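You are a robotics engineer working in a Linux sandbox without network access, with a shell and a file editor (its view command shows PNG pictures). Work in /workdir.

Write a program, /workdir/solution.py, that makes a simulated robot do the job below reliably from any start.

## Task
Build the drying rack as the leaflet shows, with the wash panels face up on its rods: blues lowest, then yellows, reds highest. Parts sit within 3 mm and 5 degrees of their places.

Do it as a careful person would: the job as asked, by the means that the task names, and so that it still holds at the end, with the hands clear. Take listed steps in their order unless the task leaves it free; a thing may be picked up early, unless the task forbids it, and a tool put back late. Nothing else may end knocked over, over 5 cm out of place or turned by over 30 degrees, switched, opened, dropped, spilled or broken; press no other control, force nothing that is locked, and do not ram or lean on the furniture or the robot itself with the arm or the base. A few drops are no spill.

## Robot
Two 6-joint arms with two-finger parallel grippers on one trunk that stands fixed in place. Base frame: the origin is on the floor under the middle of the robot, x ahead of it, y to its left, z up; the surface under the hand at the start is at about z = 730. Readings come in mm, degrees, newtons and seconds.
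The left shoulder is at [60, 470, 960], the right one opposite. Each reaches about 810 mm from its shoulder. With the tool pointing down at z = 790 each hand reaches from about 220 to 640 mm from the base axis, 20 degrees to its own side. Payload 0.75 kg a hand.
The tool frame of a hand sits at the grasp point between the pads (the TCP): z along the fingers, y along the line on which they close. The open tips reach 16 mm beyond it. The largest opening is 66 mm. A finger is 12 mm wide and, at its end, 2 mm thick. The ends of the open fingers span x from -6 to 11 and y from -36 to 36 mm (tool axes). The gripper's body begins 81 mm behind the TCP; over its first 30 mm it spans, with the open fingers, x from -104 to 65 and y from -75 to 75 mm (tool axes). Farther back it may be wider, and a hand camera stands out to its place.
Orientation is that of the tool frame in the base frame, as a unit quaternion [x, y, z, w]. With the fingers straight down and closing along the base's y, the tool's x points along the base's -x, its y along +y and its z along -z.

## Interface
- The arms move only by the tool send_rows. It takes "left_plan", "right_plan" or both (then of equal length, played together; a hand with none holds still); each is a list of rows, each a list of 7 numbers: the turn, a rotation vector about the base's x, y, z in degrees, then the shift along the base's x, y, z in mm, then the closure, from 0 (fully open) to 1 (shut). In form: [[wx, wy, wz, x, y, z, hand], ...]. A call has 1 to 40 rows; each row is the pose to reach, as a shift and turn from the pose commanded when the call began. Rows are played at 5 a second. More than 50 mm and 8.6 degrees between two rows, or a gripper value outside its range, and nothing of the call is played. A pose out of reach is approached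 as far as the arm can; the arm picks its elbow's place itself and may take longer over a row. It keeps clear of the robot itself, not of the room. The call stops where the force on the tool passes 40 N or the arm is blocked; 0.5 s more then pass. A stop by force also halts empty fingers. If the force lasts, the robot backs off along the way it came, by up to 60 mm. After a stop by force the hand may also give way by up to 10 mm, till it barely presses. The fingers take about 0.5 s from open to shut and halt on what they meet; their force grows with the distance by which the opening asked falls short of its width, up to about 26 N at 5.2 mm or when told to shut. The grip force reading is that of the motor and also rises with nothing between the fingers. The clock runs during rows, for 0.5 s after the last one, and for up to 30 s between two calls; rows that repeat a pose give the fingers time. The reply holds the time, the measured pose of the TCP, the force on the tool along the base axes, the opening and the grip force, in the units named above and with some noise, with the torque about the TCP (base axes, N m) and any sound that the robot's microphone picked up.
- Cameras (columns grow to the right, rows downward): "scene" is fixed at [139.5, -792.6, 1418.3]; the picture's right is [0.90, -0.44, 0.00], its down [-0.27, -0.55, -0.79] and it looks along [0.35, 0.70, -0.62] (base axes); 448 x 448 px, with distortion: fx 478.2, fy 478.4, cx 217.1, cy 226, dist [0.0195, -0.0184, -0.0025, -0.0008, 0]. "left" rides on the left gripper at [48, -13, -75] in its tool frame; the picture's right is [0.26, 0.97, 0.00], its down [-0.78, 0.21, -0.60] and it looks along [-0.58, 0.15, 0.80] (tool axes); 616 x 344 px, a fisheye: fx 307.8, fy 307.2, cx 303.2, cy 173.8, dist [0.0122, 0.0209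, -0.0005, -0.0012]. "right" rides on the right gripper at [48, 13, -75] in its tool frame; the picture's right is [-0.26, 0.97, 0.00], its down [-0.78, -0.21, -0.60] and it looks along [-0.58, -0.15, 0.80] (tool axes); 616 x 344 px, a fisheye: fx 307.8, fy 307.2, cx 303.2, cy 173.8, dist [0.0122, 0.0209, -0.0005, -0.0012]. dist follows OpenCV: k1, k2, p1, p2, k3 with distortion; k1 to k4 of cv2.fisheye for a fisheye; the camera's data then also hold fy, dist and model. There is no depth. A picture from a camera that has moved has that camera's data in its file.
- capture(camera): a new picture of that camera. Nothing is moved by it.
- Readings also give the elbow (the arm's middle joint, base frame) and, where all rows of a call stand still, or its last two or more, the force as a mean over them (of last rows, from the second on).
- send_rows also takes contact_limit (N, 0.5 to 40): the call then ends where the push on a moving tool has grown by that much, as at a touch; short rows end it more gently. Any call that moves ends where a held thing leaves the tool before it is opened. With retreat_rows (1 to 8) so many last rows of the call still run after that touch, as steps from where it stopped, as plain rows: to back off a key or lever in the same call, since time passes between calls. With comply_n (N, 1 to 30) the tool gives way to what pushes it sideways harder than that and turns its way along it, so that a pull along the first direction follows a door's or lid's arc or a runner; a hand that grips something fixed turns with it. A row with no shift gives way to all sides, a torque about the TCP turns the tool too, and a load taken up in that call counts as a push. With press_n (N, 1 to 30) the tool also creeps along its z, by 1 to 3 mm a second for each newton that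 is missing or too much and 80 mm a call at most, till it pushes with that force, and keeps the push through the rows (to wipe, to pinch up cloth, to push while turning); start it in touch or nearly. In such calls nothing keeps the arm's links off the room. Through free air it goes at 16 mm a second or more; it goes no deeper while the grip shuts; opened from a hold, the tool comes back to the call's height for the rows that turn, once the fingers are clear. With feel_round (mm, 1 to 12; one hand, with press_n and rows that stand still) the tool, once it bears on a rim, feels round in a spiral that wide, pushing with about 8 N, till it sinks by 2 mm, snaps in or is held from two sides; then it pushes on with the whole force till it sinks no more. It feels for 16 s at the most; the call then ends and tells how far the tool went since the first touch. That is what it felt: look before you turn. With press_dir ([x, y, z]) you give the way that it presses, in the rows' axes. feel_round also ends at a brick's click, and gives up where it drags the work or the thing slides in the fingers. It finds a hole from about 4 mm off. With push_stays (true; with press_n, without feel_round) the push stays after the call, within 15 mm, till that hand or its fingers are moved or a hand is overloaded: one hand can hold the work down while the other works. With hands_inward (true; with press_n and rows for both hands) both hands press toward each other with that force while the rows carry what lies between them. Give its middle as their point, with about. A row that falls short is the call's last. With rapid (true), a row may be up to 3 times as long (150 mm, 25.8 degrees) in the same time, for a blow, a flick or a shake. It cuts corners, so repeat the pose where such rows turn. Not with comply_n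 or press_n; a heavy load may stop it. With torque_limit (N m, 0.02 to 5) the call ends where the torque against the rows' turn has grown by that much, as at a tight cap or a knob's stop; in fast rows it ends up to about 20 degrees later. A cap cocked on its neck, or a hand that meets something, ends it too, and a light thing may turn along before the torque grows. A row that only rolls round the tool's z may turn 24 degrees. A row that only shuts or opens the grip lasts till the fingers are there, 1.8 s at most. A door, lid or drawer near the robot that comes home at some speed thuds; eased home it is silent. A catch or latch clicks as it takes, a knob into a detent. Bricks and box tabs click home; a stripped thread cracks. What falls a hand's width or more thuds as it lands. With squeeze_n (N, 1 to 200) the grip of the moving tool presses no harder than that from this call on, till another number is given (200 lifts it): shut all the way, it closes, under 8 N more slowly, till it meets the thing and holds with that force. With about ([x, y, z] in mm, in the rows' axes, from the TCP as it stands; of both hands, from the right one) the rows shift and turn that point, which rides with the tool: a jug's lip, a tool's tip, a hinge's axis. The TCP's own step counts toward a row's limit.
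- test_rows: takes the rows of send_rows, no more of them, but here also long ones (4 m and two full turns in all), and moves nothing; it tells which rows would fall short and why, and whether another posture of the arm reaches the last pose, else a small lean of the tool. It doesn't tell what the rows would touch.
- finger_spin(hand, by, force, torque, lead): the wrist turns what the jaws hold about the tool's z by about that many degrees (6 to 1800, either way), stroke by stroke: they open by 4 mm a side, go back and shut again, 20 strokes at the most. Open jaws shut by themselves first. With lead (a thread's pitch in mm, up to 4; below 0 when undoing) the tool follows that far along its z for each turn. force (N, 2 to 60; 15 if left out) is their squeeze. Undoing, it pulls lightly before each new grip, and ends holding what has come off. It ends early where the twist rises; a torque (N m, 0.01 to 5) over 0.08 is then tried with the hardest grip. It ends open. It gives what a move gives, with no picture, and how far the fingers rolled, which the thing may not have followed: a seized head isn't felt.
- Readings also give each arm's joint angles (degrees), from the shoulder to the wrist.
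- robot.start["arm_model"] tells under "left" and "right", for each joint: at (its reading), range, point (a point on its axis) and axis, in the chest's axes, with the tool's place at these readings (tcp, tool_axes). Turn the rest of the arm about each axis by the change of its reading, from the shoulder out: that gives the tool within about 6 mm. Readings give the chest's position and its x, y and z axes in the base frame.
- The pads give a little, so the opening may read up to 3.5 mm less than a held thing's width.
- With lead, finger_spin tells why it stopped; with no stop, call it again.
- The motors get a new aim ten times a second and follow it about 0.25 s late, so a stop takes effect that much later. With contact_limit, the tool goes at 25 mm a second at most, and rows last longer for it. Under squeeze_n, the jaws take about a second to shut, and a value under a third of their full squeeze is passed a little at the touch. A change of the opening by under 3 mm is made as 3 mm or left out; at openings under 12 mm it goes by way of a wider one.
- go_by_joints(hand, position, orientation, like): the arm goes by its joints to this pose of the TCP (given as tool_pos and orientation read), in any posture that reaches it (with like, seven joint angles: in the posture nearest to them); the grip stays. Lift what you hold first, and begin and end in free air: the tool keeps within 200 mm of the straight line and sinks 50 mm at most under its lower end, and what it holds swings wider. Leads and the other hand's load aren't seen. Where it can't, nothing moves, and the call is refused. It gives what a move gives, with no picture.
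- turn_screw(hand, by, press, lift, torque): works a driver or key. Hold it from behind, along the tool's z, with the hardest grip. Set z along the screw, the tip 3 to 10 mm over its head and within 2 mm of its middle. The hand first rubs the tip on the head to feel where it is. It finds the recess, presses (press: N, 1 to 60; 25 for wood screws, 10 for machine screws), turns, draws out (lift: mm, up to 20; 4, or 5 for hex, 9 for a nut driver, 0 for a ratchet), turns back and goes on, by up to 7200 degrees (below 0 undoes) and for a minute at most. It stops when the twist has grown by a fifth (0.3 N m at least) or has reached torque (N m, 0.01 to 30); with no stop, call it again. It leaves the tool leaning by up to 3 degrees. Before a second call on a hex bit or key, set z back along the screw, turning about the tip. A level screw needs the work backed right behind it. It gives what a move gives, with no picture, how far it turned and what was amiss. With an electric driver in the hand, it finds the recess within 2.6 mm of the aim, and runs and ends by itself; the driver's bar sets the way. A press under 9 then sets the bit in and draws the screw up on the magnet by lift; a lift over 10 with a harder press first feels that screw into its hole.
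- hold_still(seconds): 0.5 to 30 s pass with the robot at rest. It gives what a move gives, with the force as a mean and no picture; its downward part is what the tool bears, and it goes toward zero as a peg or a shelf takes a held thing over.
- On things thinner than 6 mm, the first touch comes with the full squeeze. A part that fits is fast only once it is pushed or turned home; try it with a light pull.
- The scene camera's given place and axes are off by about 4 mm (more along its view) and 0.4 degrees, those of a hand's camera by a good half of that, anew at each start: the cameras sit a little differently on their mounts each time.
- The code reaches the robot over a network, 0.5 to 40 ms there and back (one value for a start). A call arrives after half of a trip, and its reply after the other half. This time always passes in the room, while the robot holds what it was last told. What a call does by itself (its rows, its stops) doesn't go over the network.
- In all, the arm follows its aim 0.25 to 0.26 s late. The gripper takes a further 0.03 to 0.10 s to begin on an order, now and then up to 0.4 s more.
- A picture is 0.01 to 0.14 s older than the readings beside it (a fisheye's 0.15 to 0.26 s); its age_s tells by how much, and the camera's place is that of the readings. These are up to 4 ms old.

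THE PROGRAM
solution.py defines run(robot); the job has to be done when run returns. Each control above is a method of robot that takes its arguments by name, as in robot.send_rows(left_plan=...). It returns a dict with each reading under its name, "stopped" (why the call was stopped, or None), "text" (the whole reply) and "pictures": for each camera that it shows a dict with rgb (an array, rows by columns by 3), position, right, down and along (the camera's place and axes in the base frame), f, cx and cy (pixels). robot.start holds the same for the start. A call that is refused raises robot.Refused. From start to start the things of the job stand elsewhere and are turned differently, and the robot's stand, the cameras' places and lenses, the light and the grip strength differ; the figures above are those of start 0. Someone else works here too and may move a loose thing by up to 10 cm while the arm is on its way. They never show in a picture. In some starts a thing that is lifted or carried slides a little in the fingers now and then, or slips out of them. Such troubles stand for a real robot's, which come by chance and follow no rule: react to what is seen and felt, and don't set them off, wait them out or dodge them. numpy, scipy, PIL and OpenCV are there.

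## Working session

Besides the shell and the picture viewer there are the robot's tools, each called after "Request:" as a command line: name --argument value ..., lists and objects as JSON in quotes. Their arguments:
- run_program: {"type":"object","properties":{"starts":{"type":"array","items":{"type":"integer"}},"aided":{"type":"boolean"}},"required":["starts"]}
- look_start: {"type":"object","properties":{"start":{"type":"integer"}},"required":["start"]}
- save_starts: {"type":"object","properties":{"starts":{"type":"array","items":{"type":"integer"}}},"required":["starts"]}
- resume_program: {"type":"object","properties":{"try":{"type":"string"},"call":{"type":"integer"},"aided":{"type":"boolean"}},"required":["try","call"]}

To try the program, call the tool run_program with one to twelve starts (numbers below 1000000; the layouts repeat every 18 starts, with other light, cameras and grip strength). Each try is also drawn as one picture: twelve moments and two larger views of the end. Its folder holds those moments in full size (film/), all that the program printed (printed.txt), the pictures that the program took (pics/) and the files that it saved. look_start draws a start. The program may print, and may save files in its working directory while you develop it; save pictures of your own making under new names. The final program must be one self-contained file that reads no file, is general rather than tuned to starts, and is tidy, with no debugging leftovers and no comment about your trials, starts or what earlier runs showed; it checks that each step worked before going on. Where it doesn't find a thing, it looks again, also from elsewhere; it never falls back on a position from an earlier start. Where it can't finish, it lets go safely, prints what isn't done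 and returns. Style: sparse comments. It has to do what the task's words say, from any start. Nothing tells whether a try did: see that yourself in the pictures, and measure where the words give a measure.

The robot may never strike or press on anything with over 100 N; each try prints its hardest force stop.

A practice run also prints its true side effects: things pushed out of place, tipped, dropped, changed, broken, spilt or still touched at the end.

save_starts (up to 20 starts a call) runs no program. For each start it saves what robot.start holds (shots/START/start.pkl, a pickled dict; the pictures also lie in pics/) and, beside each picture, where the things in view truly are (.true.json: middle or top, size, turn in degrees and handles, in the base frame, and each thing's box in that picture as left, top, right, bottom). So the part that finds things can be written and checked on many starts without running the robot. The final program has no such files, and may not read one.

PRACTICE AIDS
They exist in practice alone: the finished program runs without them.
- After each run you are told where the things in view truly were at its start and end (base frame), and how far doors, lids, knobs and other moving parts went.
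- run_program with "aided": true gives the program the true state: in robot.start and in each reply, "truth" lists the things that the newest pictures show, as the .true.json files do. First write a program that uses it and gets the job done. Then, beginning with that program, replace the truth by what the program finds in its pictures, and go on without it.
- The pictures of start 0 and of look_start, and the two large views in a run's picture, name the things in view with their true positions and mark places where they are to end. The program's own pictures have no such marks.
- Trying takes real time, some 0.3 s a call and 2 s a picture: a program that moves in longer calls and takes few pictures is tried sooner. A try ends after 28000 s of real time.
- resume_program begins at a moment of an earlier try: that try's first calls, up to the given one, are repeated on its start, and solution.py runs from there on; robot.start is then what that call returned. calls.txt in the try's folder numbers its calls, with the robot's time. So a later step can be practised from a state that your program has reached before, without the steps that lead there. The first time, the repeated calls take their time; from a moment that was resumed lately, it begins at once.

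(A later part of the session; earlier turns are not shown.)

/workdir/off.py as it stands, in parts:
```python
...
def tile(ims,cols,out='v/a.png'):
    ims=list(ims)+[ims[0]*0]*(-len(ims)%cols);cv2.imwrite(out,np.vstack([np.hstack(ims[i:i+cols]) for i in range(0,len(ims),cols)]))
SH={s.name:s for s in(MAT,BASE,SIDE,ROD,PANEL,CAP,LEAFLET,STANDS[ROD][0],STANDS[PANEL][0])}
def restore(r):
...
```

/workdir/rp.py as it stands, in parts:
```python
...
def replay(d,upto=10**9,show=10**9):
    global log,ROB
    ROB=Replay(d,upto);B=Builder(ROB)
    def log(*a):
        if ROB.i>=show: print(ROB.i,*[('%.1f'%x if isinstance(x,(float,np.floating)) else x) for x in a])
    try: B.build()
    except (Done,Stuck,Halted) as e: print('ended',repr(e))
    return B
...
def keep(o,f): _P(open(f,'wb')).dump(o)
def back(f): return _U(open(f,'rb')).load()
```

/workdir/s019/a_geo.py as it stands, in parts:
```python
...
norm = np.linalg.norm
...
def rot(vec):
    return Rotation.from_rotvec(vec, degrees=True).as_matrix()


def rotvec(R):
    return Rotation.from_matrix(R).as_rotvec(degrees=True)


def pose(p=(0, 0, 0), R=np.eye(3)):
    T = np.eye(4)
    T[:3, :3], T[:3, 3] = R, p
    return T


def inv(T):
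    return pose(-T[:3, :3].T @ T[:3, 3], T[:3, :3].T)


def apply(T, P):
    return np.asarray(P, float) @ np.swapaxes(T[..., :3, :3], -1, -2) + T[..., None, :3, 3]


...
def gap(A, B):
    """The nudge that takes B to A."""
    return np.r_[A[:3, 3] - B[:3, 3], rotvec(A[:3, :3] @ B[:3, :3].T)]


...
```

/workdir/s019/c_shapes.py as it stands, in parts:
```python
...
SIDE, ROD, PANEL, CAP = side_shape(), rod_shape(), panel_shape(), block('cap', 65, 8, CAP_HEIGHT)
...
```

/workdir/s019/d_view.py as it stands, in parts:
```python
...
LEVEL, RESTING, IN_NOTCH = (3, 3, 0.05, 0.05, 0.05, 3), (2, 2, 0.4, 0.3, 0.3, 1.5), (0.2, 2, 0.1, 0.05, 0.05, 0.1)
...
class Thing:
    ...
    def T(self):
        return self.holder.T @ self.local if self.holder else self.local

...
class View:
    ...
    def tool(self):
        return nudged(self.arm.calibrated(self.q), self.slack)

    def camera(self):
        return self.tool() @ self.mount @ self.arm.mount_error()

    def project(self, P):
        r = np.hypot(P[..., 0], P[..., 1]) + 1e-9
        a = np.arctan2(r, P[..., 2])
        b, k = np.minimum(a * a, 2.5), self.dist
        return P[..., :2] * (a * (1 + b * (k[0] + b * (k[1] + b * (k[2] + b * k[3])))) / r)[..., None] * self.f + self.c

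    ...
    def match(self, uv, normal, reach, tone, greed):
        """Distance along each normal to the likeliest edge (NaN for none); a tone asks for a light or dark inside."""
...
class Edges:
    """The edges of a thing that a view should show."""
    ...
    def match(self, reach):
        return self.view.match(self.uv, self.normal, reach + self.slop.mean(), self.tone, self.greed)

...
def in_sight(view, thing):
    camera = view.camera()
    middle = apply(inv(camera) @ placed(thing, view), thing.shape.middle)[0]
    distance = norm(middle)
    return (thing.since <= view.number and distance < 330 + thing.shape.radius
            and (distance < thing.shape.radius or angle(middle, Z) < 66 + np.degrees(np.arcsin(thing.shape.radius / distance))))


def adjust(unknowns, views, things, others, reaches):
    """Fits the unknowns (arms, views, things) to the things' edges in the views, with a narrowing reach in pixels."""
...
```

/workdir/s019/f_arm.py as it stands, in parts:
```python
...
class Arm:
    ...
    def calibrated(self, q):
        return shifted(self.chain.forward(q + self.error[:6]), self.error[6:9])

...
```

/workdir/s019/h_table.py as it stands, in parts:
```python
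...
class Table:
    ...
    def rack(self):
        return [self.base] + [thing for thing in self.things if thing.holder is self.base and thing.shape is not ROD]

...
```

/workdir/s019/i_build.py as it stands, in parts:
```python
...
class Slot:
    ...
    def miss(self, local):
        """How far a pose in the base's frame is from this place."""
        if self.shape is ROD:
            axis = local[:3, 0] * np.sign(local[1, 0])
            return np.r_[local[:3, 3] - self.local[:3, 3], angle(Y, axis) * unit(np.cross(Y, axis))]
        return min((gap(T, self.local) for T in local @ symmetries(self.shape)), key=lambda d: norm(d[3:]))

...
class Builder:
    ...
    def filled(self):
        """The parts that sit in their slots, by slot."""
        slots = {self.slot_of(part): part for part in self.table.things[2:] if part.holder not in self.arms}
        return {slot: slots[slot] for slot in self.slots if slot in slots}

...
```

View /workdir/runs/019_start25/film.png

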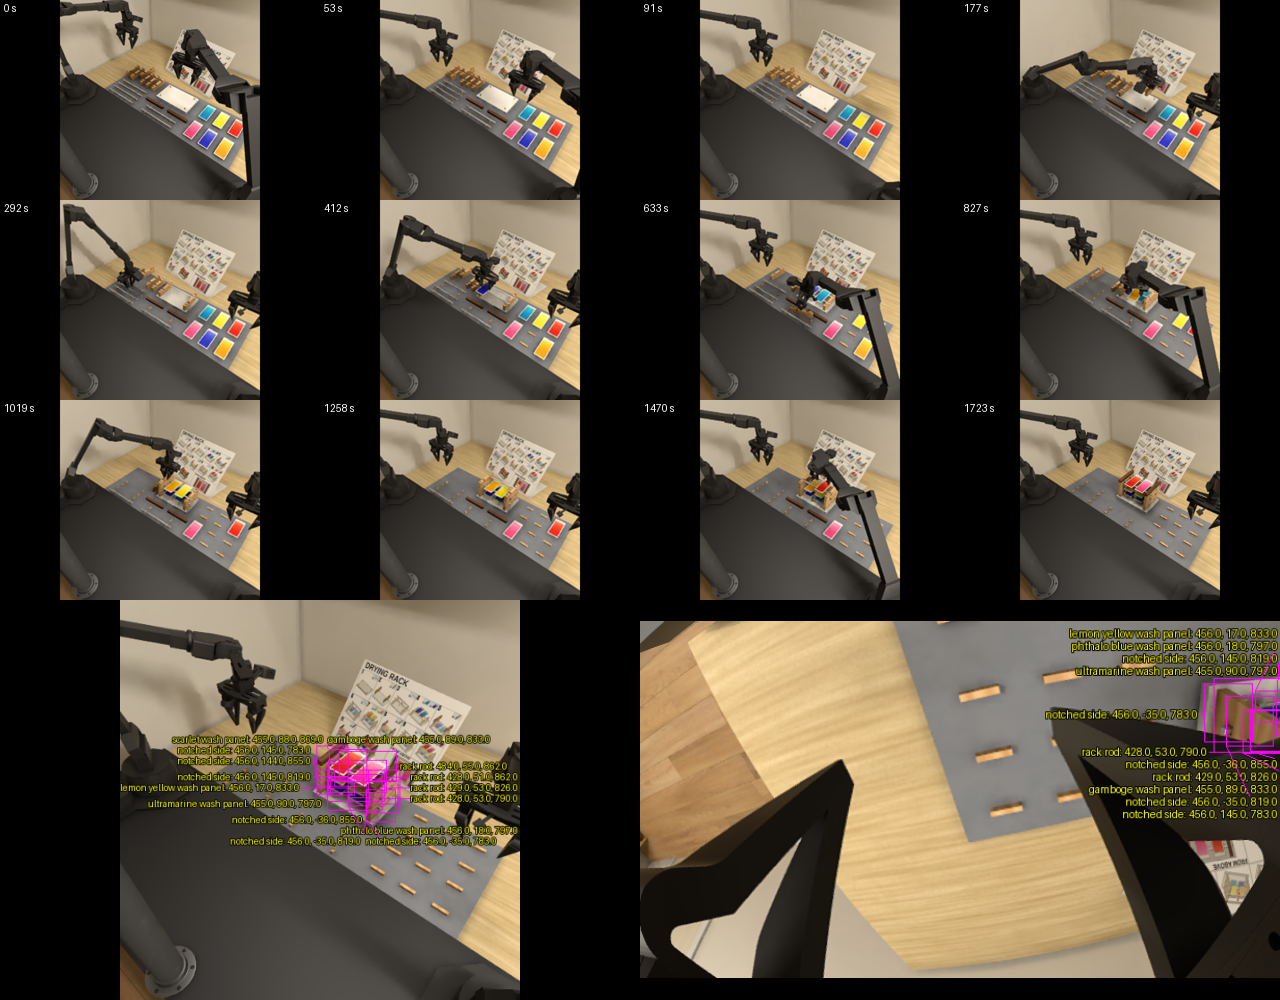

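```bash
cd /workdir && export OMP_NUM_THREADS=1 && cat o1.txt o2.txt && cat > t32.py <<'E'
import sys
exec(open('rp.py').read())
B,VIEWS=back('st/019_start25.pkl');tb=B.table
print(tb.base.T[:3,3],rotvec(tb.base.T[:3,:3]))
for a in B.arms: print(a.error)
for s,p in B.filled().items(): print(s,p.since,s.miss(inv(tb.base.T)@p.T))
for v,S in VIEWS:
    b=S[1][1]
    if in_sight(v,tb.base) and v.number>120: print(v.number,v.arm.name[0],v.camera()[:3,3]-b[:3,3],v.slack,b[:3,3],rotvec(b[:3,:3])[2].round(2))
E
python t32.py
```

```text
019_start25 129 126.53668880462646
019_start23 148 191.65130400657654Traceback (most recent call last):
  File "/workdir/t32.py", line 3, in <module>
    B,VIEWS=back('st/019_start25.pkl');tb=B.table
            ~~~~^^^^^^^^^^^^^^^^^^^^^^
  File "<string>", line 45, in back
  File "<string>", line 43, in persistent_load
KeyError: 'body'
```

```bash
cd /workdir && export OMP_NUM_THREADS=1 && sed -i 's/SH={s.name:s for s in(MAT,/SH={s.name:s for s in(BODY,MAT,/' off.py && python t32.py
```

```text
[455.3  55.2 742. ] [ 0.1 -0.1  0.2]
[ 0.7 -0.3  0.1 -1.8  0.8  1.4  0.7  0.5 -1.4 -0.  -0.7  2.9  0.2  0.   0. ]
[-0.2 -0.5  0.4  0.8 -0.6  2.3  0.3 -0.7 -1.   2.3 -0.1  5.   0.1  0.1  0. ]
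the left side, 18 mm up 28 [ 0.5  0.8 -0.  -0.   0.   0.2]
the right side, 18 mm up 32 [ 0.7  0.3 -0.  -0.  -0.  -0.2]
the far rod, 48 mm up 36 [ 0.1 -0.5 -0.  -0.   0.  -0.2]
the near rod, 48 mm up 41 [ 0.6 -0.3 -0.  -0.   0.  -0. ]
the left ultramarine panel, 52 mm up 50 [ 0.5  0.2 -0.   0.  -0.   0.4]
the right phthalo panel, 52 mm up 56 [ 1.6  0.4 -0.  -0.   0.   0.2]
the left side, 54 mm up 62 [ 0.5  0.5 -0.   0.  -0.   0.3]
the right side, 54 mm up 70 [ 1.1  0.7 -0.   0.  -0.  -0.7]
the far rod, 84 mm up 74 [ 0.2  1.7 -0.  -0.   0.  -0.1]
the near rod, 84 mm up 79 [ 0.1  0.4 -0.  -0.   0.  -0.1]
the left gamboge panel, 88 mm up 88 [ 0.1 -0.8 -0.   0.   0.  -0. ]
the right lemon panel, 88 mm up 94 [ 0.6 -1.1 -0.   0.  -0.  -0.2]
the left side, 90 mm up 100 [ 0.7  0.7 -0.   0.  -0.   0.2]
the right side, 90 mm up 108 [ 1.2 -0.  -0.   0.   0.  -0.5]
the far rod, 120 mm up 121 [ 0.2  1.3 -0.  -0.   0.  -0.1]
the near rod, 120 mm up 128 [ 0.5 -2.5 -0.  -0.   0.  -0.1]
the left scarlet panel, 124 mm up 137 [ 0.4 -1.4 -0.   0.  -0.   0.1]
the right rose panel, 124 mm up 143 [ 0.6 -1.   0.1  0.1 -0.1 -0.3]
the left cap, 126 mm up 149 [ 1.6  0.8 -0.   0.  -0.   0.8]
the right cap, 126 mm up 153 [ 0.7  0.1 -0.3  0.1  0.1 -0.5]
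121 l [-47.4  24.  273.9] [ 0.2  0.6 -0.3  0.  -0.   0. ] [455.1  54.4 742.1] 0.0
122 r [-103.5 -142.5  237.7] [ 0.2  0.1  0.6  0.1  0.2 -0. ] [455.5  54.9 742.1] 0.09
123 l [-193.9  328.2  159.9] [ 0.1 -0.5 -0.2  0.1 -0.  -0. ] [454.8  55.3 742.1] 0.46
124 l [-199.1  329.1  127.4] [0. 0. 0. 0. 0. 0.] [454.8  55.3 742.1] 0.46
125 l [-70.  103.3 265.6] [-0.1  0.2 -0.4 -0.   0.1  0. ] [455.4  53.8 742.1] 0.17
126 l [-72.3  97.1 286.6] [ 0.1 -0.1 -0.1  0.   0.1 -0. ] [455.3  53.6 742.1] 0.3
127 l [-72.6 100.  286.6] [ 0.5 -0.3  0.3  0.1  0.   0. ] [455.2  53.6 742. ] 0.33
128 l [-100.    21.   275.8] [ 0.7  0.6  0.1  0.1  0.1 -0.1] [455.1  54.4 742. ] 0.33
129 r [-101.9 -173.   261.7] [ 0.1 -0.1  0.4  0.1  0.  -0.1] [455.9  55.1 742. ] 0.19
130 r [ -87.3 -357.3  138.2] [ 0.   0.2 -0.   0.  -0.   0. ] [455.9  55.1 742. ] 0.19
131 r [ -73.2 -353.1   96.2] [ 0.  0. -0.  0.  0.  0.] [455.9  55.1 742. ] 0.19
132 r [-171.   -20.3  232.5] [-0.3  0.1  0.2  0.   0.1  0. ] [456.2  54.7 742. ] 0.69
133 r [-128.7  -76.7  248.9] [-0.1  0.1  0.4  0.   0.1 -0. ] [455.4  54.2 742. ] 0.26
134 l [-92.3 -49.5 238. ] [ 0.2 -0.4 -0.   0.   0.  -0. ] [455.3  54.3 742. ] 0.22
135 l [-82.1 -49.4 212.9] [-0.  -0.  -0.3 -0.   0.  -0. ] [455.   54.9 742. ] 0.27
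136 l [-165.8   22.9  239.9] [-0.1 -0.   0.4 -0.1  0.  -0.1] [454.6  54.1 742. ] 0.73
137 l [-98.8  60.4 283.3] [ 0.2 -0.2 -0.6 -0.1  0.2 -0.1] [455.4  53.8 742. ] 0.31
138 r [-102.6 -144.9  238.1] [-0.2 -0.5  0.2 -0.   0.2 -0. ] [455.5  54.9 742. ] 0.23
139 l [  2.7 202.3 267.7] [ 0.2  0.2 -1.1 -0.2  0.1  0. ] [454.8  53.7 742. ] 0.14
140 r [-231.  -189.8  132.3] [-0.4  0.1  0.4 -0.   0.1  0. ] [453.5  53.7 742. ] 0.15
141 r [-223.7 -185.5   98.3] [-0.3 -0.1  0.2 -0.   0.   0. ] [453.5  53.7 742. ] 0.15
142 r [-170.3  -22.6  232.3] [-0.1  0.1 -0.2 -0.   0.   0. ] [454.7  53.4 742. ] -0.31
143 r [-128.2  -76.3  244.5] [ 0.1  0.2  0.9 -0.1  0.3  0. ] [455.1  54.1 742. ] 0.04
144 r [ -64.5 -205.7  248. ] [ 0.3 -0.8  0.2  0.1  0.1  0.1] [455.3  55.1 742. ] -0.02
145 l [-70.7  71.5 267. ] [-0.1  0.1 -0.2 -0.   0.  -0. ] [454.7  54.1 742. ] 0.18
146 l [-130.5  189.   200.5] [ 0.6 -0.3 -0.6 -0.2  0.2  0. ] [455.6  53.5 742. ] 0.24
147 l [-128.2  181.4  110.4] [-0.4 -0.   0.   0.   0.2 -0. ] [455.2  54.3 742. ] 0.12
148 l [-168.8   74.   270.2] [-0.1  0.3  0.3 -0.   0.2 -0. ] [455.   53.9 742. ] 0.16
149 l [-98.9  61.4 292. ] [ 0.3 -0.   0.  -0.   0.2 -0. ] [455.1  54.  742. ] 0.04
150 r [-130.6 -185.1  178.8] [ 0.5  0.2  0.4  0.3 -0.  -0. ] [455.6  55.6 742. ] -0.01
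151 r [-136.6 -183.3  107.2] [-0.3 -0.   0.4  0.1  0.1  0. ] [455.7  56.  742. ] -0.05
152 r [-167.   -69.5  274.1] [0.  0.1 0.5 0.  0.1 0. ] [455.6  54.2 742. ] -0.0
153 r [-127.1 -133.8  260.9] [ 0.7 -0.1  0.1  0.2  0.2  0. ] [455.3  55.2 742. ] 0.22
```

```bash
cd /workdir && export OMP_NUM_THREADS=1 && cat > t33.py <<'E'
import sys
exec(open('rp.py').read())
B,VIEWS=back('st/019_start%s.pkl'%sys.argv[1]);tb=B.table
F=B.filled();rack=[tb.base]+list(F.values())
tb.base.local=pose(tb.base.T[:3,3]*[1,1,0]+Z*742,rot(Z*rotvec(tb.base.T[:3,:3])[2]))
V=[v for v,S in VIEWS if in_sight(v,tb.base) and norm((v.camera()[:3,3]-tb.base.middle)[:2])<230 and not any(isinstance(h,Arm) for t,l,h in S)]
print(len(V))
for v in V: v.offset=np.zeros(6);v.doubt=np.array([1.5,1.5,0.5,0.15,0.15,0.4])
for p in rack[1:]: p.offset=np.zeros(6);p.doubt=IN_NOTCH if p.shape is ROD else (2,2,0.05,0.02,0.02,1)
before={s:s.miss(inv(tb.base.T)@p.T) for s,p in F.items()}
adjust(V,V,rack,rack,(4,3,2))
for it in range(2):
    adjust(V+rack[1:],V,rack,rack,(3,2,2,2))
for s,p in F.items(): print('%-40s'%s,before[s][:2],s.miss(inv(tb.base.T)@p.T)[[0,1,5]])
keep((B,V),'st/ba%s.pkl'%sys.argv[1])
E
(python t33.py 25 > o1.txt 2>&1 &) ; python t33.py 23 > o2.txt 2>&1; sleep 5; paste o1.txt o2.txt
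```

```text
61	68
the left side, 18 mm up                  [0.5 0.8] [0.4 0.3 0.2]	the left side, 18 mm up                  [0.3 0.5] [-0.  0.  0.]
the right side, 18 mm up                 [0.7 0.3] [ 0.4  0.2 -0.2]	the right side, 18 mm up                 [ 0.3 -0.5] [ 0.2 -0.5  0.1]
the far rod, 48 mm up                    [ 0.1 -0.5] [ 0.6 -1.3 -0.2]	the far rod, 48 mm up                    [0.1 0.1] [-0.4 -1.   0.1]
the near rod, 48 mm up                   [ 0.6 -0.3] [ 0.7 -0.9 -0.1]	the near rod, 48 mm up                   [ 0.  -0.8] [-0.6 -0.6 -0. ]
the left ultramarine panel, 52 mm up     [0.5 0.2] [ 0.5 -0.4  0.4]	the left ultramarine panel, 52 mm up     [0.5 0.1] [ 0.  -0.2  0.2]
the right phthalo panel, 52 mm up        [1.6 0.4] [ 1.5 -0.   0.4]	the right phthalo panel, 52 mm up        [ 0.8 -0.5] [ 0.6 -0.8  0.3]
the left side, 54 mm up                  [0.5 0.5] [0.5 0.1 0.3]	the left side, 54 mm up                  [-0.1  0.4] [ 0.1 -0.1  0.1]
the right side, 54 mm up                 [1.1 0.7] [ 0.9  0.4 -0.7]	the right side, 54 mm up                 [-0.3 -0.5] [-0.  -0.8 -0. ]
the far rod, 84 mm up                    [0.2 1.7] [ 0.1  1.2 -0.1]	the far rod, 84 mm up                    [-0.2 -2.1] [-0.2 -2.4 -0.1]
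the near rod, 84 mm up                   [0.1 0.4] [ 0.9 -0.3 -0. ]	the near rod, 84 mm up                   [0.2 0.7] [-0.1  0.4 -0.1]
the left gamboge panel, 88 mm up         [ 0.1 -0.8] [-0.3 -1.3 -0.1]	the left gamboge panel, 88 mm up         [ 0.3 -1.5] [ 0.1 -1.8  0. ]
the right lemon panel, 88 mm up          [ 0.6 -1.1] [ 0.5 -1.5 -0. ]	the right lemon panel, 88 mm up          [-1.   0.8] [-0.6  0.4  0.4]
the left side, 90 mm up                  [0.7 0.7] [0.7 0.  0.3]	the left side, 90 mm up                  [-0.5  0.4] [0.  0.1 0.5]
the right side, 90 mm up                 [ 1.2 -0. ] [ 1.  -0.4 -0.7]	the right side, 90 mm up                 [ 0.5 -0.5] [ 0.1 -1.  -0.1]
the far rod, 120 mm up                   [0.2 1.3] [ 0.5  0.5 -0.2]	the far rod, 120 mm up                   [-0.  -0.9] [ 0.1 -1.3  0. ]
the near rod, 120 mm up                  [ 0.5 -2.5] [ 0.6 -2.3 -0.2]	the near rod, 120 mm up                  [ 0.1 -1.3] [ 0.3 -1.3  0. ]
the left scarlet panel, 124 mm up        [ 0.4 -1.4] [ 0.1 -1.4  0.1]	the left scarlet panel, 124 mm up        [ 0.2 -1.6] [ 0.1 -2.   0. ]
the right rose panel, 124 mm up          [ 0.6 -1. ] [ 0.5 -0.8 -0.3]	the right rose panel, 124 mm up          [-0.3 -0.1] [-0.2 -0.2 -0.2]
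the left cap, 126 mm up                  [1.6 0.8] [ 1.5 -0.   0.9]	the left cap, 126 mm up                  [0.3 0.4] [0.1 0.1 0.3]
the right cap, 126 mm up                 [0.7 0.1] [ 0.7  0.  -0.5]	the right cap, 126 mm up                 [-0.4 -0.3] [-0.4 -0.6  0.5]
```

```bash
cd /workdir && grep -n "plan\|placed" runs/019_start25/log.txt | tail -18 | cut -c1-170; awk '$1>=560' runs/019_start25/log.txt | grep -v "settle\|down" | cut -c1-150 | head -90
```

```text
428:470 plan the right side, 90 mm up 6.4 True right from [298.6  49.8 759.8] grasp [  1.4   0.   35.    0.  -12.    0. ] 38
452:494   placed [ 0.6  0.3 -0.1 -0.  -0.  -0.8]
453:494 plan the far rod, 120 mm up 8.4 True left from [250.8  54.7 753.5] grasp [  0.9   0.   10.4   0.  -12.    0. ] 28
480:531   placed [ 0.4 -3.4 -0.1  0.   0.  -0.1]
481:531 plan the far rod, 120 mm up 5.7 True left from [483.6  51.3 861.4] grasp [  0.9   0.   10.4   0.  -12.    0. ] 28
505:559   placed [-0.1 -0.2 -0.   0.   0.  -0. ]
506:559 plan the near rod, 120 mm up 7.7 True left from [249.9 338.8 753.5] grasp [ 3.  0. 10.  0.  0.  0.] 28
544:603   placed [ 0.1 -1.5  0.  -0.   0.  -0. ]
545:603 plan the left scarlet panel, 124 mm up 20.5 False right from [ 466.7 -314.9  753.5] grasp [-15.    0.   11.9   0.  -22.    0. ] 66.0
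561:621   placed [456.7  18.4 868.3]
562:621 plan the left scarlet panel, 124 mm up 8.8 True left from [456.7  18.4 868.3] grasp [-15.    0.   11.9   0.  -22.    0. ] 66.0
589:648   placed [ 0.1 -0.7  0.2 -0.   0.1  0. ]
590:648 plan the right rose panel, 124 mm up 11.1 True right from [ 314.6 -145.3  753.5] grasp [-15.    0.   11.9   0.  -22.    0. ] 66.0
622:679   placed [ 0.5 -0.   0.5  0.1 -0.1 -0.3]
623:679 plan the left cap, 126 mm up 9.2 True left from [337.8 136.6 751. ] grasp [-39.    0.   20.9   0.  -12.    0. ] 38
648:704   placed [ 1.6  0.8 -0.3  0.   0.2  0.8]
649:704 plan the right cap, 126 mm up 9.5 True right from [338.3 -27.4 751. ] grasp [-39.    0.   20.9   0.  -12.    0. ] 38
672:727   placed [ 0.7  0.1 -0.3  0.1  0.1 -0.5]
562   look 123 left [ 0.1 -0.5 -0.2  0.1 -0.  -0. ] [-0.7  0.4  0.4] m97/42 b85/21 c96/96 r99/84
562   seen rod True [109.8  94.5] [73. 11.] [ 0.4  0.9 -0.1  0.   0.   0.1]
566   gripped 8.4 [ 0.7 -0.6 -0.6 -0.1 -0.3 -0.2]
568   look 124 left [0. 0. 0. 0. 0. 0.] [0. 0. 0.]
568   to True 0.3 [426.8  54.8 861.6]
570   look 125 left [-0.1  0.2 -0.4 -0.   0.1  0. ] [ 0.6 -1.5 -0.3] b94/21 p54/77 p80/97 s64/30 s83/100 c96/47 c91/31 r104/21 r114/45
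570   to True 0.3 [427.4  53.5 861.6]
578   put [ 0.6  0.3  3.2  0.3  0.  -0. ]
579   to True 0.3 [427.4  53.5 861.6]
581   look 126 left [ 0.1 -0.1 -0.1  0.   0.1 -0. ] [-0.1 -0.3  0.1] b98/48 p66/71 p88/123 s85/74 c90/38 c94/46 r122/43
581   to True 0.3 [427.3  53.2 861.6]
588   put [-0.4  1.8  0.6  0.2  0.   0.3]
589   to True 0.3 [427.3  53.2 861.6]
591   look 127 left [ 0.5 -0.3  0.3  0.1  0.   0. ] [-0.1  0.   0. ] b98/48 p68/71 p92/114 s87/84 c88/39 c94/46 r122/50
591   to True 0.3 [427.2  53.2 861.5]
595   put [ 0.8 -0.4  0.9  0.1 -0.3  0.4]
600   look 128 left [ 0.1  0.1  0.   0.   0.1 -0.1] [-0.1  0.8 -0. ] m95/67 b48/36 p88/70 p75/39 p91/45 p83/104 s65/79 s75/154 s77/26 s86/49 s81/57 c8
603   look 129 right [ 0.1 -0.1  0.2  0.1  0.  -0.1] [ 0.8  0.7 -0.1] m96/52 b76/110 p71/24 p85/93 p73/42 p55/39 p88/129 s45/22 s77/98 s72/106 s78/76 
603   seen rod True [118.6  93.3] [163.  44.] [ 0.1 -1.1  0.  -0.   0.  -0. ]
603   seen side True [72.1 83.6] [127. 120.] [-0.2  0.1 -0.2  0.  -0.1 -0.4]
603   seen side True [73.9 92.6] [117.  93.] [ 0.1 -0.2 -0.1  0.  -0.1  0.3]
603   seen rod True [121.5  95.4] [147.  43.] [ 0.2 -0.   0.   0.   0.  -0. ]
603   placed [ 0.1 -1.5  0.  -0.   0.  -0. ]
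603 plan the left scarlet panel, 124 mm up 20.5 False right from [ 466.7 -314.9  753.5] grasp [-15.    0.   11.9   0.  -22.    0. ] 66.0
605   look 130 right [ 0.   0.2 -0.   0.  -0.   0. ] [0. 0. 0.] m94/30 p96/114
605   seen panel True [97.8 96.2] [90. 24.] [ 0.1 -0.  -0.1  0.   0.1  0. ]
610   gripped 50.7 [ 0.2 -1.   0.5 -0.   0.   0.1]
612   look 131 right [ 0.  0. -0.  0.  0.  0.] [0. 0. 0.] p60/135
612   in hand [90.9 74.5] [86. 53.] [-1.2 -0.   0.3  0.  -0.3  0.3]
612   to False 15.2 [456.   18.9 866.5]
614   look 132 right [-0.3  0.1  0.2  0.   0.1  0. ] [ 0.3 -0.4  0.5] m95/40 p77/138 p85/82 p59/58 p70/73 s80/52 s86/56
614   in hand [85.1 72.7] [85. 53.] [-0.3  0.1 -0.3 -0.   0.1  0.1]
614   to False 15.2 [456.6  18.5 866.5]
621   look 133 right [-0.1  0.1  0.4  0.   0.1 -0. ] [-0.8 -0.4 -0.4] m96/25 b83/63 p82/201 p63/115 p72/79 p89/73 p64/79 s70/31 s91/30 s79/35 s65/80 s
621   seen panel True [96.4 57.6] [137.  64.] [ 0.1 -0.   0.4  0.1  0.1  0.1]
621   placed [456.7  18.4 868.3]
621 plan the left scarlet panel, 124 mm up 8.8 True left from [456.7  18.4 868.3] grasp [-15.    0.   11.9   0.  -22.    0. ] 66.0
624   look 134 left [ 0.2 -0.4 -0.   0.   0.  -0. ] [-0.1  0.1 -0. ] m96/48 p90/118 p82/113 s70/46 s86/113 s75/25 s75/53 r108/70 r104/22 r116/64
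624   seen panel True [93.8 96.2] [94. 24.] [-0.5  0.   0.3 -0.   0.1 -0.1]
631   gripped 50.7 [-1.1 -0.9 -0.7 -0.   0.2 -0.1]
633   look 135 left [-0.  -0.  -0.3 -0.   0.  -0. ] [-0.3  0.6  0. ] m95/36 p60/134 p78/69 s66/56 s76/98 s67/34 r113/63
633   in hand [91.  75.5] [87. 47.] [-0.2  0.  -0.6  0.1 -0.1  0.1]
633   to True 2.0 [454.8  90.6 866.6]
635   look 136 left [-0.1 -0.   0.4 -0.1  0.  -0.1] [-0.4 -0.8  0.5] m93/45 p80/136 p78/91 p73/37 s74/32 s86/70 r94/28
635   in hand [87.8 79.6] [88. 47.] [-0.2  0.1  0.   0.2 -0.1  0. ]
635   to True 2.0 [454.1  89.9 866.6]
637   put [ 0.1 -0.4  5.  -0.1 -0.  -0.4]
642   look 137 left [ 0.3 -0.  -0.3 -0.1  0.1 -0. ] [ 0.8 -0.3 -0.4] m95/39 b52/92 p82/171 p83/143 p79/101 p59/48 p82/59 p71/47 s52/76 s71/28 s68/125 
642   seen panel True [97.1 84.8] [137.  64.] [-0.  -0.3  0.2 -0.   0.1  0. ]
642   seen side True [59.6 92.1] [55. 61.] [ 0.1  0.2 -0.1  0.  -0.1  0.2]
642   seen side True [76.2 66.7] [19. 19.] [ 0.   0.1 -0.  -0.1  0.1  0.1]
642   seen rod None [128.2  50. ] [57.  0.] [-0.1  0.  -0.   0.  -0.  -0. ]
642   seen rod None [ 95.4 106.9] [34. 11.] [ 0.1 -0.4  0.   0.  -0.  -0. ]
645   look 138 right [ 0.1  0.1  0.4  0.   0.1 -0. ] [ 0.1  1.  -0.1] m97/34 b54/101 p73/106 p92/45 p89/48 p73/23 s53/21 s70/58 s79/58 s80/156 s66/34 
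648   look 139 left [-0.   0.4 -0.6 -0.2  0.1  0. ] [-0.8 -1.1 -0.1] m95/77 b64/68 p88/180 p85/65 p50/28 s46/64 s81/122 s81/43 s76/152 s65/78 c92/61 r
648   seen rod True [108.2 111. ] [169.  57.] [ 0.1  1.2 -0.   0.  -0.  -0. ]
648   seen rod True [81.6 89.7] [125.  71.] [ 0.3 -0.3 -0.  -0.   0.  -0. ]
648   placed [ 0.1 -0.7  0.2 -0.   0.1  0. ]
648 plan the right rose panel, 124 mm up 11.1 True right from [ 314.6 -145.3  753.5] grasp [-15.    0.   11.9   0.  -22.    0. ] 66.0
651   look 140 right [-0.4  0.1  0.4 -0.   0.1  0. ] [-1.2 -0.   0. ] m93/41 b85/25 p95/110 c96/107
651   seen panel True [95.5 96.2] [86. 24.] [ 0.3 -0.  -0.  -0.   0.1 -0.1]
658   gripped 50.7 [ 0.7 -1.6 -0.4 -0.4  0.   0. ]
660   look 141 right [-0.3 -0.1  0.2 -0.   0.   0. ] [0. 0. 0.] m90/28 p72/136 c95/59
660   in hand [88.5 86.5] [85. 50.] [-0.6 -0.   0.3  0.2 -0.2  0.3]
660   to True 6.2 [453.6  17.5 866.4]
662   look 142 right [-0.1  0.1 -0.2 -0.   0.   0. ] [ 1.2 -0.3 -0.5] m95/39 p61/32 p82/135 p70/60 p74/73 s70/40 s83/57
662   in hand [86.2 88.5] [85. 50.] [-0.  -0.  -0.3  0.  -0.   0.1]
662   to True 4.3 [454.5  17.1 866.4]
669   put [ 0.7  0.8  5.4  0.3 -0.1  0. ]
674   look 143 right [ 0.2  0.3  0.6 -0.   0.2 -0. ] [0.4 0.6 0.3] m96/24 b91/68 p90/117 p56/201 p49/116 p66/80 p76/71 p35/31 s82/30 s79/25 s60/79 s77
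674   seen panel True [95.  81.8] [137.  64.] [-0.2 -0.8  0.5  0.1 -0.1 -0.3]
674   seen side True [74.2 83.1] [60. 63.] [-0.1 -0.  -0.1 -0.   0.   0. ]
674   seen rod None [123.3  50. ] [28.  0.] [-0.1  0.  -0.   0.  -0.  -0. ]
674   seen rod None [106.5 131.8] [29. 11.] [-0.   0.3 -0.   0.  -0.  -0. ]
674   seen panel True [88.3 96.3] [92. 25.] [ 0.3  0.3  0.1  0.  -0.   0.2]
676   look 144 right [ 0.1 -0.2  0.2  0.2  0.1 -0.1] [ 0.2  1.  -0.1] m97/40 b97/74 p94/93 p89/118 s75/92 s78/42 s62/67 s76/125 c92/51 c94/33 r104/40 
679   look 145 left [-0.1  0.1 -0.1  0.   0.1 -0. ] [-0.6 -1.   0.2] m94/33 p89/123 p88/61 p66/31 p53/39 p67/42 s34/48 s71/137 s77/36 s80/26 r127/52 r
679   seen rod True [126.6 121.4] [82. 44.] [ 0.   0.3  0.  -0.   0.  -0. ]
679   seen rod True [122.2 114. ] [85. 47.] [ 0.1  0.3  0.  -0.   0.  -0. ]
679   placed [ 0.5 -0.   0.5  0.1 -0.1 -0.3]
679 plan the left cap, 126 mm up 9.2 True left from [337.8 136.6 751. ] grasp [-39.    0.   20.9   0.  -12.    0. ] 38
681   look 146 left [ 0.6 -0.3 -0.6 -0.2  0.2  0. ] [ 0.9 -0.6  0.1] m96/77 b58/156 p69/59 p80/114 p70/78 p78/74 p74/48 p73/57 s53/66 s57/35 s70/44 s7
681   seen cap True [95.5 90. ] [87.  8.] [-0.   0.6 -0.1  0.  -0.1 -0. ]
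689   gripped 15.0 [-2.   0.1  1.3 -0.2 -0.2 -0.4]
691   look 147 left [-0.4 -0.   0.   0.   0.2 -0. ] [-0.4  0.8 -0.1] b60/102 s65/27 s91/30 c60/49
691   in hand [74.2 90. ] [29. 18.] [-1.   0.3  0.2  0.   0.4  0.1]
691   to True 1.3 [455.7 144.7 867.8]
693   look 148 left [-0.1  0.3  0.3 -0.   0.2 -0. ] [-0.3 -0.4  0. ] m93/39 b97/60 p40/44 p82/84 p69/85 p81/78 p73/76 p63/67 s55/34 s73/34 s58/44 s81/
693   in hand [90.9 94.4] [31. 16.] [-1.2 -0.1  2.1  0.  -1.4  0.4]
693   to True 1.3 [455.3 144.3 867.8]
```

```bash
cd /workdir && export OMP_NUM_THREADS=1 && cat > t34.py <<'E'
import sys
exec(open('rp.py').read())
B,V=back('st/ba%s.pkl'%sys.argv[1]);tb=B.table
F=B.filled();rack=[tb.base]+list(F.values())
ims=[]
for s,p in F.items():
    if p.shape is not ROD: continue
    out=[]
    for v in V:
        if not in_sight(v,p): continue
        e=Edges(v,p,rack);d=e.match(4)
        for end in (1,-1):
            m=(~e.lengthwise)&np.isfinite(d)&((e.point[:,1]-p.T[1,3])*end>0)&(np.abs(e.pull[:,1])>0.6*norm(e.pull,axis=1))
            if m.sum()>=5:
                dy=np.median(d[m]/e.pull[m,1]);out.append('%d%s%s:%.1f'%(v.number,v.arm.name[0],'+-'[end<0],dy+s.miss(inv(tb.base.T)@p.T)[1]))
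                if s is list(F)[15]:
                    c=v.project(apply(inv(v.camera()),p.T[:3,3]+Y*106*end))[0]
                    im=cv2.getRectSubPix((v.image/256).astype(np.uint8)[:,:,::-1].copy(),(50,50),tuple(map(float,c)));im=cv2.resize(im,None,fx=5,fy=5,interpolation=cv2.INTER_CUBIC)
                    for u,lw in zip((e.uv-c+24.5+.5)*5-.5,e.lengthwise): cv2.circle(im,(int(u[0]),int(u[1])),1,(0,255,0) if not lw else (255,0,0),-1)
                    im=im[::-1,::-1].copy();cv2.putText(im,out[-1],(3,15),0,.5,(255,255,0),1);ims.append(im)
    print(s,*out)
tile(ims,5)
E
python t34.py 25
```

```text
s/d_view.py:127: RuntimeWarning: Mean of empty slice.
  return self.view.match(self.uv, self.normal, reach + self.slop.mean(), self.tone, self.greed)
numpy/_core/_methods.py:144: RuntimeWarning: invalid value encountered in scalar divide
  ret = ret.dtype.type(ret / rcount)
Traceback (most recent call last):
  File "/workdir/t34.py", line 11, in <module>
    e=Edges(v,p,rack);d=e.match(4)
                        ~~~~~~~^^^
  File "s/d_view.py", line 127, in match
    return self.view.match(self.uv, self.normal, reach + self.slop.mean(), self.tone, self.greed)
           ~~~~~~~~~~~~~~~^^^^^^^^^^^^^^^^^^^^^^^^^^^^^^^^^^^^^^^^^^^^^^^^^^^^^^^^^^^^^^^^^^^^^^^
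  File "s/d_view.py", line 82, in match
    s = np.arange(-reach - 2 * step, reach + 2.01 * step, step)
ValueError: arange: cannot compute length
```

View /workdir/v/a.png

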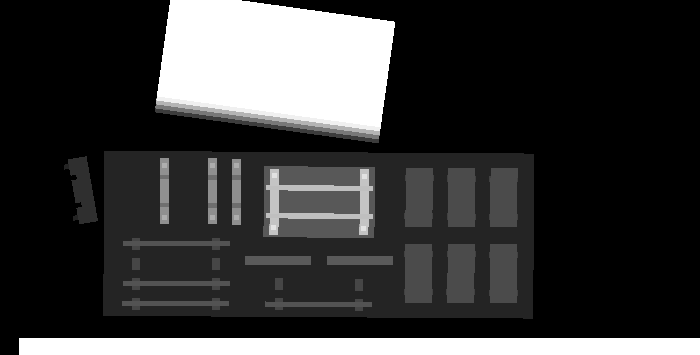

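```bash
cd /workdir && export OMP_NUM_THREADS=1 && sed -i 's/e=Edges(v,p,rack);d=e.match(4)/e=Edges(v,p,rack)\n        if not len(e): continue\n        d=e.match(4)/' t34.py && python t34.py 25
```

```text
the far rod, 48 mm up 36l+:-1.4 37r-:-2.3 41l+:-1.5 41l-:-1.1 42r-:-2.1 47l+:-1.5 47l-:-1.0 50l+:-1.5 51r-:-0.9 52l+:-1.0 57r-:-1.6 58l+:-0.9 59l+:-1.2 70r-:-0.8 75r-:-1.3 80r-:-0.9 84r-:-1.2 89r-:-1.5 90l+:-1.8 94r-:0.1 95r-:-1.0 96l+:-1.5 101l+:-1.1 108r-:-1.3 113r-:-1.5 114l+:-2.0 117r-:-1.1 122r-:-1.4 129r-:-0.8 138r-:-1.4 139l+:-2.1 144r-:-0.5 146l+:-1.2 150r-:-1.0 153r-:-1.2
the near rod, 48 mm up 41l+:-1.3 42r-:-1.4 46r-:-0.9 47l+:-1.5 50l-:-0.2 51r-:-0.8 52l+:-0.8 53r-:-0.9 56r-:-0.7 57r-:-0.6 58l+:-0.9 70r-:-0.3 75r-:-1.0 80r-:-1.0 84r-:-1.0 89r-:-1.1 90l+:-1.8 94r-:-1.0 95r-:-0.9 96l+:-0.9 101l+:-1.3 108r-:-1.2 113r-:-1.1 114l+:-0.8 117r-:-0.5 122r-:-1.4 129r-:-1.1 138r-:-1.3 139l+:-1.5 144r-:-0.9 146l+:-1.2 150r-:-0.9 153r-:-1.3
the far rod, 84 mm up 74l+:0.7 75r-:1.4 79l+:0.4 79l-:1.5 80r-:1.3 85l-:1.0 88l+:0.8 89r-:1.7 90l+:0.8 95r-:1.2 96l+:1.2 101l+:0.8 108r-:1.6 113r-:1.1 114l+:0.9 117r-:1.6 122r-:1.3 129r-:1.3 138r-:1.4 139l+:0.6 144r-:0.9 145l+:-0.3 146l+:0.6 153r-:1.3
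the near rod, 84 mm up 79l+:-0.6 80r-:-0.4 84r-:-0.3 88l-:0.7 89r-:0.1 90l+:-0.6 94r-:-0.2 95r-:-0.5 96l+:-0.4 101l+:-0.6 108r-:-0.0 113r-:-0.5 114l+:0.3 117r-:0.0 122r-:-0.5 129r-:-0.1 133r-:0.1 138r-:-0.5 139l+:-0.9 143r-:0.1 144r-:-0.7 145l+:-0.8 146l+:-0.8 153r-:-0.5
the far rod, 120 mm up 121l+:-0.3 122r-:0.7 128l+:-0.5 129r-:0.4 134l+:-0.9 138r-:0.9 139l+:0.6 144r-:0.9 145l+:0.5 149l+:0.4 153r-:0.4
the near rod, 120 mm up 128l+:-2.6 129r-:-2.4 133r-:-1.1 137l+:-2.4 138r-:-2.2 139l+:-2.3 143r-:-2.1 144r-:-2.2 145l+:-2.3 149l+:-3.4 149l-:-1.3 153r-:-2.3
```

View /workdir/v/a.png

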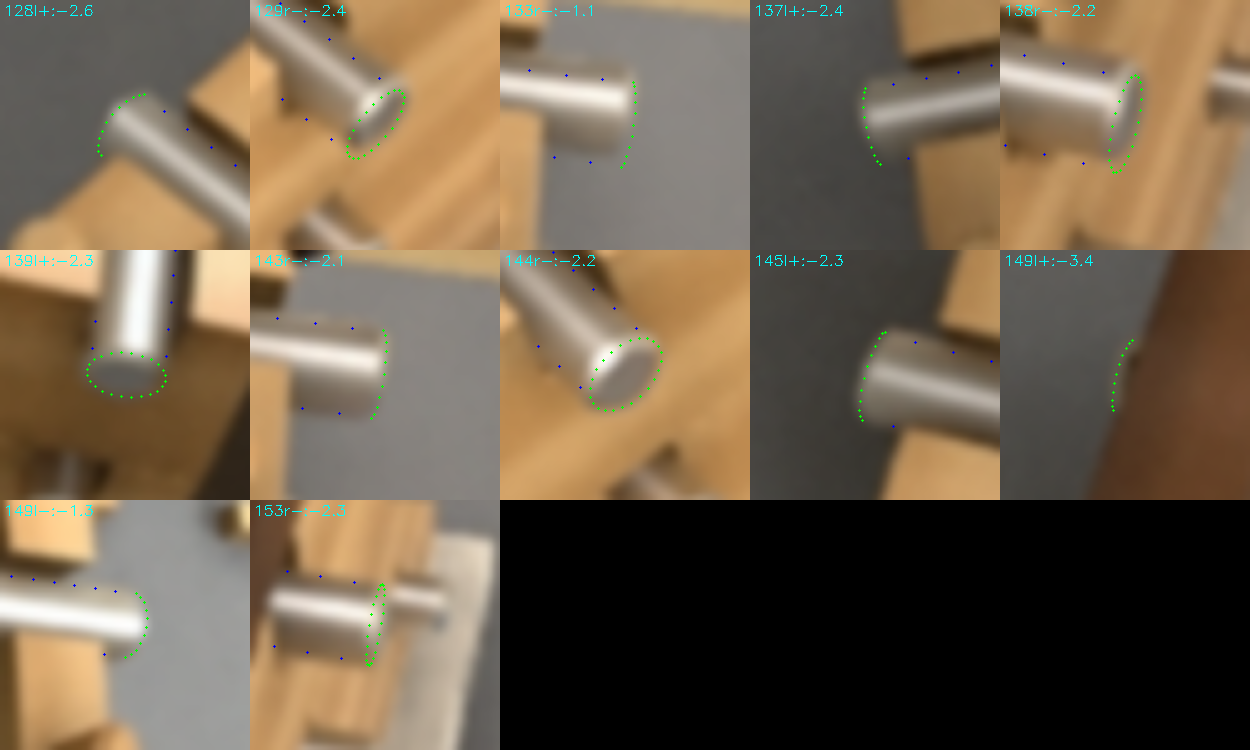

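```bash
cd /workdir && export OMP_NUM_THREADS=1 && cat > t33.py <<'E'
# replay + bundle adjustment of all rack views -> st/baK.pkl
import sys
exec(open('rp.py').read())
run=sys.argv[1];f='st/%s.pkl'%run
if os.path.exists(f): B,VIEWS=back(f);os.remove(f)
else: B=replay(run)
tb=B.table
F=B.filled();rack=[tb.base]+list(F.values())
tb.base.local=pose(tb.base.T[:3,3]*[1,1,0]+Z*742,rot(Z*rotvec(tb.base.T[:3,:3])[2]))
V=[]
for v,S in VIEWS:
    if in_sight(v,tb.base) and norm((v.camera()[:3,3]-tb.base.middle)[:2])<230 and not any(isinstance(h,Arm) for t,l,h in S):
        v.first=v.slack.copy();v.base=S[1][1];v.S=[(t,l) for t,l,h in S if h is tb.base]
        v.slack=gap(tb.base.T@inv(v.base)@v.tool(),v.arm.calibrated(v.q));V.append(v)
for v in V: v.offset=np.zeros(6);v.doubt=np.array([1.5,1.5,0.5,0.15,0.15,0.4])
for p in rack[1:]: p.offset=np.zeros(6);p.doubt=IN_NOTCH if p.shape is ROD else (2,2,0.05,0.02,0.02,1)
before={s:s.miss(inv(tb.base.T)@p.T) for s,p in F.items()}
adjust(V,V,rack,rack,(4,3,2))
for it in range(3):
    adjust(V+rack[1:],V,rack,rack,(3,2,2,2))
print(run,len(V),tb.base.T[:2,3])
for s,p in F.items(): print('%-6s'%s.shape.name,before[s][:2],s.miss(inv(tb.base.T)@p.T)[:2],p.T[:2,3].round(1))
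keep((B,V),'st/ba%s.pkl'%run)
E
rm st/ba2*; (for s in 25 21 28; do python t33.py 019_start$s > v/ba$s.txt 2>&1; done &) ; for s in 23 20 30; do python t33.py 019_start$s > v/ba$s.txt 2>&1; done; sleep 45; paste v/ba25.txt v/ba23.txt v/ba21.txt | column -t -s$'\t'; paste v/ba28.txt v/ba20.txt v/ba30.txt| column -t -s$'\t'
```

```text
bash: column: command not found
bash: column: command not found
```

```bash
cd /workdir && paste v/ba25.txt v/ba23.txt v/ba21.txt ; paste v/ba28.txt v/ba20.txt v/ba30.txt; ls -la st
```

```text
019_start25 61 [455.3  55.2]	019_start23 68 [506.7 -48.9]	019_start21 60 [598.6 -44.7]
side   [0.5 0.8] [0.4 0.4] [455.3 145.5]	side   [0.3 0.5] [0. 0.] [508.1  41.1]	side   [-0.   0.2] [0.2 0.2] [599.3  45.5]
side   [0.7 0.3] [0.4 0.2] [456.  -34.6]	side   [ 0.3 -0.5] [ 0.1 -0.5] [ 505.4 -139.4]	side   [-0.  -0.1] [0.1 0. ] [ 598.1 -134.7]
rod    [ 0.1 -0.5] [ 0.6 -1.3] [483.9  54. ]	rod    [0.1 0.1] [-0.3 -1. ] [534.3 -50.3]	rod    [-0.2 -0.6] [-0.5 -0.2] [626.1 -45.1]
rod    [ 0.6 -0.3] [ 0.8 -1.1] [428.  54.]	rod    [ 0.  -0.8] [-0.6 -0.5] [478.1 -49. ]	rod    [-0.1 -0.4] [-0.4  0.2] [570.2 -44.3]
panel  [0.5 0.2] [ 0.5 -0.3] [455.6  90.9]	panel  [0.5 0.1] [ 0.1 -0.2] [507.3 -13.1]	panel  [ 1.6 -1. ] [ 1.9 -1.2] [600.7 -10. ]
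panel  [1.6 0.4] [1.5 0.1] [457.   19.3]	panel  [ 0.8 -0.5] [ 0.6 -0.7] [506.7 -85.7]	panel  [0.8 0.5] [0.9 0.5] [599.3 -80.2]
side   [0.5 0.5] [0.5 0.2] [455.4 145.4]	side   [-0.1  0.4] [ 0.2 -0.1] [508.2  41. ]	side   [-0.2  0.3] [0.1 0.7] [599.2  46. ]
side   [1.1 0.7] [0.9 0.5] [456.6 -34.3]	side   [-0.3 -0.5] [-0.  -0.7] [ 505.4 -139.6]	side   [0.7 0.3] [0.2 0.4] [ 598.2 -134.3]
rod    [0.2 1.7] [0.1 1.2] [483.4  56.5]	rod    [-0.2 -2.1] [-0.  -2.3] [534.6 -51.6]	rod    [-0.2  0.4] [-0.3  0.5] [626.2 -44.4]
rod    [0.1 0.4] [ 1.1 -0.4] [428.3  54.7]	rod    [0.2 0.7] [0.  0.5] [478.7 -48. ]	rod    [-0.1 -0.5] [-0.1 -0.4] [570.5 -44.9]
panel  [ 0.1 -0.8] [-0.4 -1.1] [454.8  90.1]	panel  [ 0.3 -1.5] [ 0.1 -1.6] [507.3 -14.5]	panel  [ 2.  -0.3] [ 1.8 -0.2] [600.6  -9. ]
panel  [ 0.6 -1.1] [ 0.6 -1.3] [456.   17.8]	panel  [-1.   0.8] [-0.5  0.5] [505.7 -84.4]	panel  [0.6 0.3] [0.9 0.1] [599.2 -80.6]
side   [0.7 0.7] [0.6 0.3] [455.5 145.5]	side   [-0.5  0.4] [0.2 0.3] [508.2  41.4]	side   [-0.7  0.6] [-0.3  1.1] [598.8  46.4]
side   [ 1.2 -0. ] [ 1.  -0.2] [456.7 -35. ]	side   [ 0.5 -0.5] [ 0.2 -0.8] [ 505.6 -139.7]	side   [-0.3  0.7] [-0.1  0.5] [ 597.9 -134.2]
rod    [0.2 1.3] [0.5 0.7] [483.7  56. ]	rod    [-0.  -0.9] [ 0.2 -1.2] [534.9 -50.5]	rod    [-0.6  1.2] [-0.8  0.3] [625.8 -44.6]
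rod    [ 0.5 -2.5] [ 0.7 -2.1] [427.9  53. ]	rod    [ 0.1 -1.3] [ 0.3 -1.1] [479.  -49.6]	rod    [-0.4  0.7] [-0.6  0.6] [570.  -43.9]
panel  [ 0.4 -1.4] [ 0.  -1.1] [455.2  90. ]	panel  [ 0.2 -1.6] [ 0.1 -1.7] [507.3 -14.6]	panel  [ 0.6 -0.9] [ 1.4 -0.5] [600.2  -9.3]
panel  [ 0.6 -1. ] [ 0.6 -0.5] [456.   18.6]	panel  [-0.3 -0.1] [-0.1  0. ] [506.1 -84.9]	panel  [ 0.7 -0.3] [ 1.  -0.2] [599.3 -80.9]
cap    [1.6 0.8] [1.5 0.3] [456.4 145.4]	cap    [0.3 0.4] [0.2 0.3] [508.3  41.3]	cap    [-0.2  1.4] [0.5 1.7] [599.6  47. ]
cap    [0.7 0.1] [0.8 0.2] [456.4 -34.6]	cap    [-0.4 -0.3] [-0.3 -0.4] [ 505.  -139.3]	cap    [-0.5  0.2] [-0.3  0.1] [ 597.7 -134.6]
	019_start20 50 [551.9  51.1]	019_start30 97 [551.8   0.4]
	side   [0.6 0.2] [0.4 0.1] [553.1 141.1]	side   [-0.3 -0. ] [0.3 0.1] [553.9  90.5]
	side   [0.5 0.1] [ 0.4 -0.2] [551.6 -39.1]	side   [ 0.1 -0.3] [ 0.3 -0.4] [550.3 -89.9]
	rod    [-0.3 -0.5] [-0.6 -0.8] [579.3  50. ]	rod    [-0.4  1.2] [-0.   1.1] [579.8   1. ]
	rod    [-0.   0.5] [-0.2  0.3] [523.8  51.6]	rod    [-0.  -1.9] [-0.3 -1.8] [523.5  -0.8]
	panel  [-1.1  0.5] [-0.8  0.4] [551.4  87.5]	panel  [ 2.3 -0.8] [ 2.6 -0.7] [555.1  35.7]
	panel  [ 1.  -0.1] [ 1.2 -0.1] [552.8  15. ]	panel  [1.2 0.6] [1.2 0.2] [552.3 -35.4]
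	side   [-0.   0.1] [0.1 0. ] [552.8 141.1]	side   [ 0.6 -0.1] [ 0.7 -0.2] [554.3  90.2]
	side   [ 0.8 -0.3] [ 0.5 -0.3] [551.6 -39.3]	side   [0.3 0.2] [ 0.6 -0.1] [550.6 -89.7]
	rod    [-0.1 -0.3] [-0.3 -0. ] [579.7  50.8]	rod    [-0.1  1.1] [-0.   1.1] [579.8   1. ]
	rod    [ 0.2 -0.1] [ 0.2 -0.2] [524.1  51.1]	rod    [ 0.3 -0.3] [ 0.5 -0. ] [524.4   0.9]
	panel  [ 0.2 -0.1] [ 0.3 -0. ] [552.6  87. ]	panel  [ 1.7 -0.3] [ 1.6 -0.2] [554.1  36.2]
	panel  [ 0.7 -0.3] [ 0.6 -0.3] [552.2  14.7]	panel  [-0.1  0.9] [0.4 0.3] [551.5 -35.2]
	side   [0.9 0.3] [0.6 0.3] [553.3 141.4]	side   [ 1.1 -0.6] [ 1.3 -0.5] [554.9  89.9]
	side   [0.8 0.2] [ 0.8 -0.3] [551.9 -39.2]	side   [0.7 0.3] [0.9 0. ] [550.9 -89.6]
	rod    [0.1 1.7] [0.1 1.3] [580.1  52.1]	rod    [0.3 0.5] [0.6 0.5] [580.4   0.3]
	rod    [ 0.1 -0.5] [ 0.6 -0.5] [524.5  50.8]	rod    [ 0.  -0.8] [ 0.4 -0.5] [524.2   0.5]
	panel  [ 0.3 -0.4] [ 0.4 -0.5] [552.6  86.6]	panel  [ 0.6 -0.2] [ 1.3 -0.6] [553.8  35.8]
	panel  [-0.1 -1.5] [ 0.4 -1.7] [552.   13.4]	panel  [ 0.3 -0.5] [ 0.7 -0.4] [551.8 -36. ]
	cap    [1.1 0.7] [1.4 0.4] [554.1 141.5]	cap    [ 1.5 -0.2] [ 1.5 -0.1] [555.1  90.3]
	cap    [1.2 0.3] [ 1.5 -0. ] [552.6 -39. ]	cap    [0.2 0.3] [ 0.5 -0. ] [550.5 -89.6]
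total 487468
drwxr-xr-x  2 agent agent      4096 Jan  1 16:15 .
drwxr-xr-x 13 agent agent      4096 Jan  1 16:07 ..
-rw-r--r--  1 agent agent  74293651 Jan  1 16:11 ba019_start20.pkl
-rw-r--r--  1 agent agent  89138176 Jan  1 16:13 ba019_start21.pkl
-rw-r--r--  1 agent agent 101015867 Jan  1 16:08 ba019_start23.pkl
-rw-r--r--  1 agent agent  90624493 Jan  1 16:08 ba019_start25.pkl
-rw-r--r--  1 agent agent 144070806 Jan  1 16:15 ba019_start30.pkl
```

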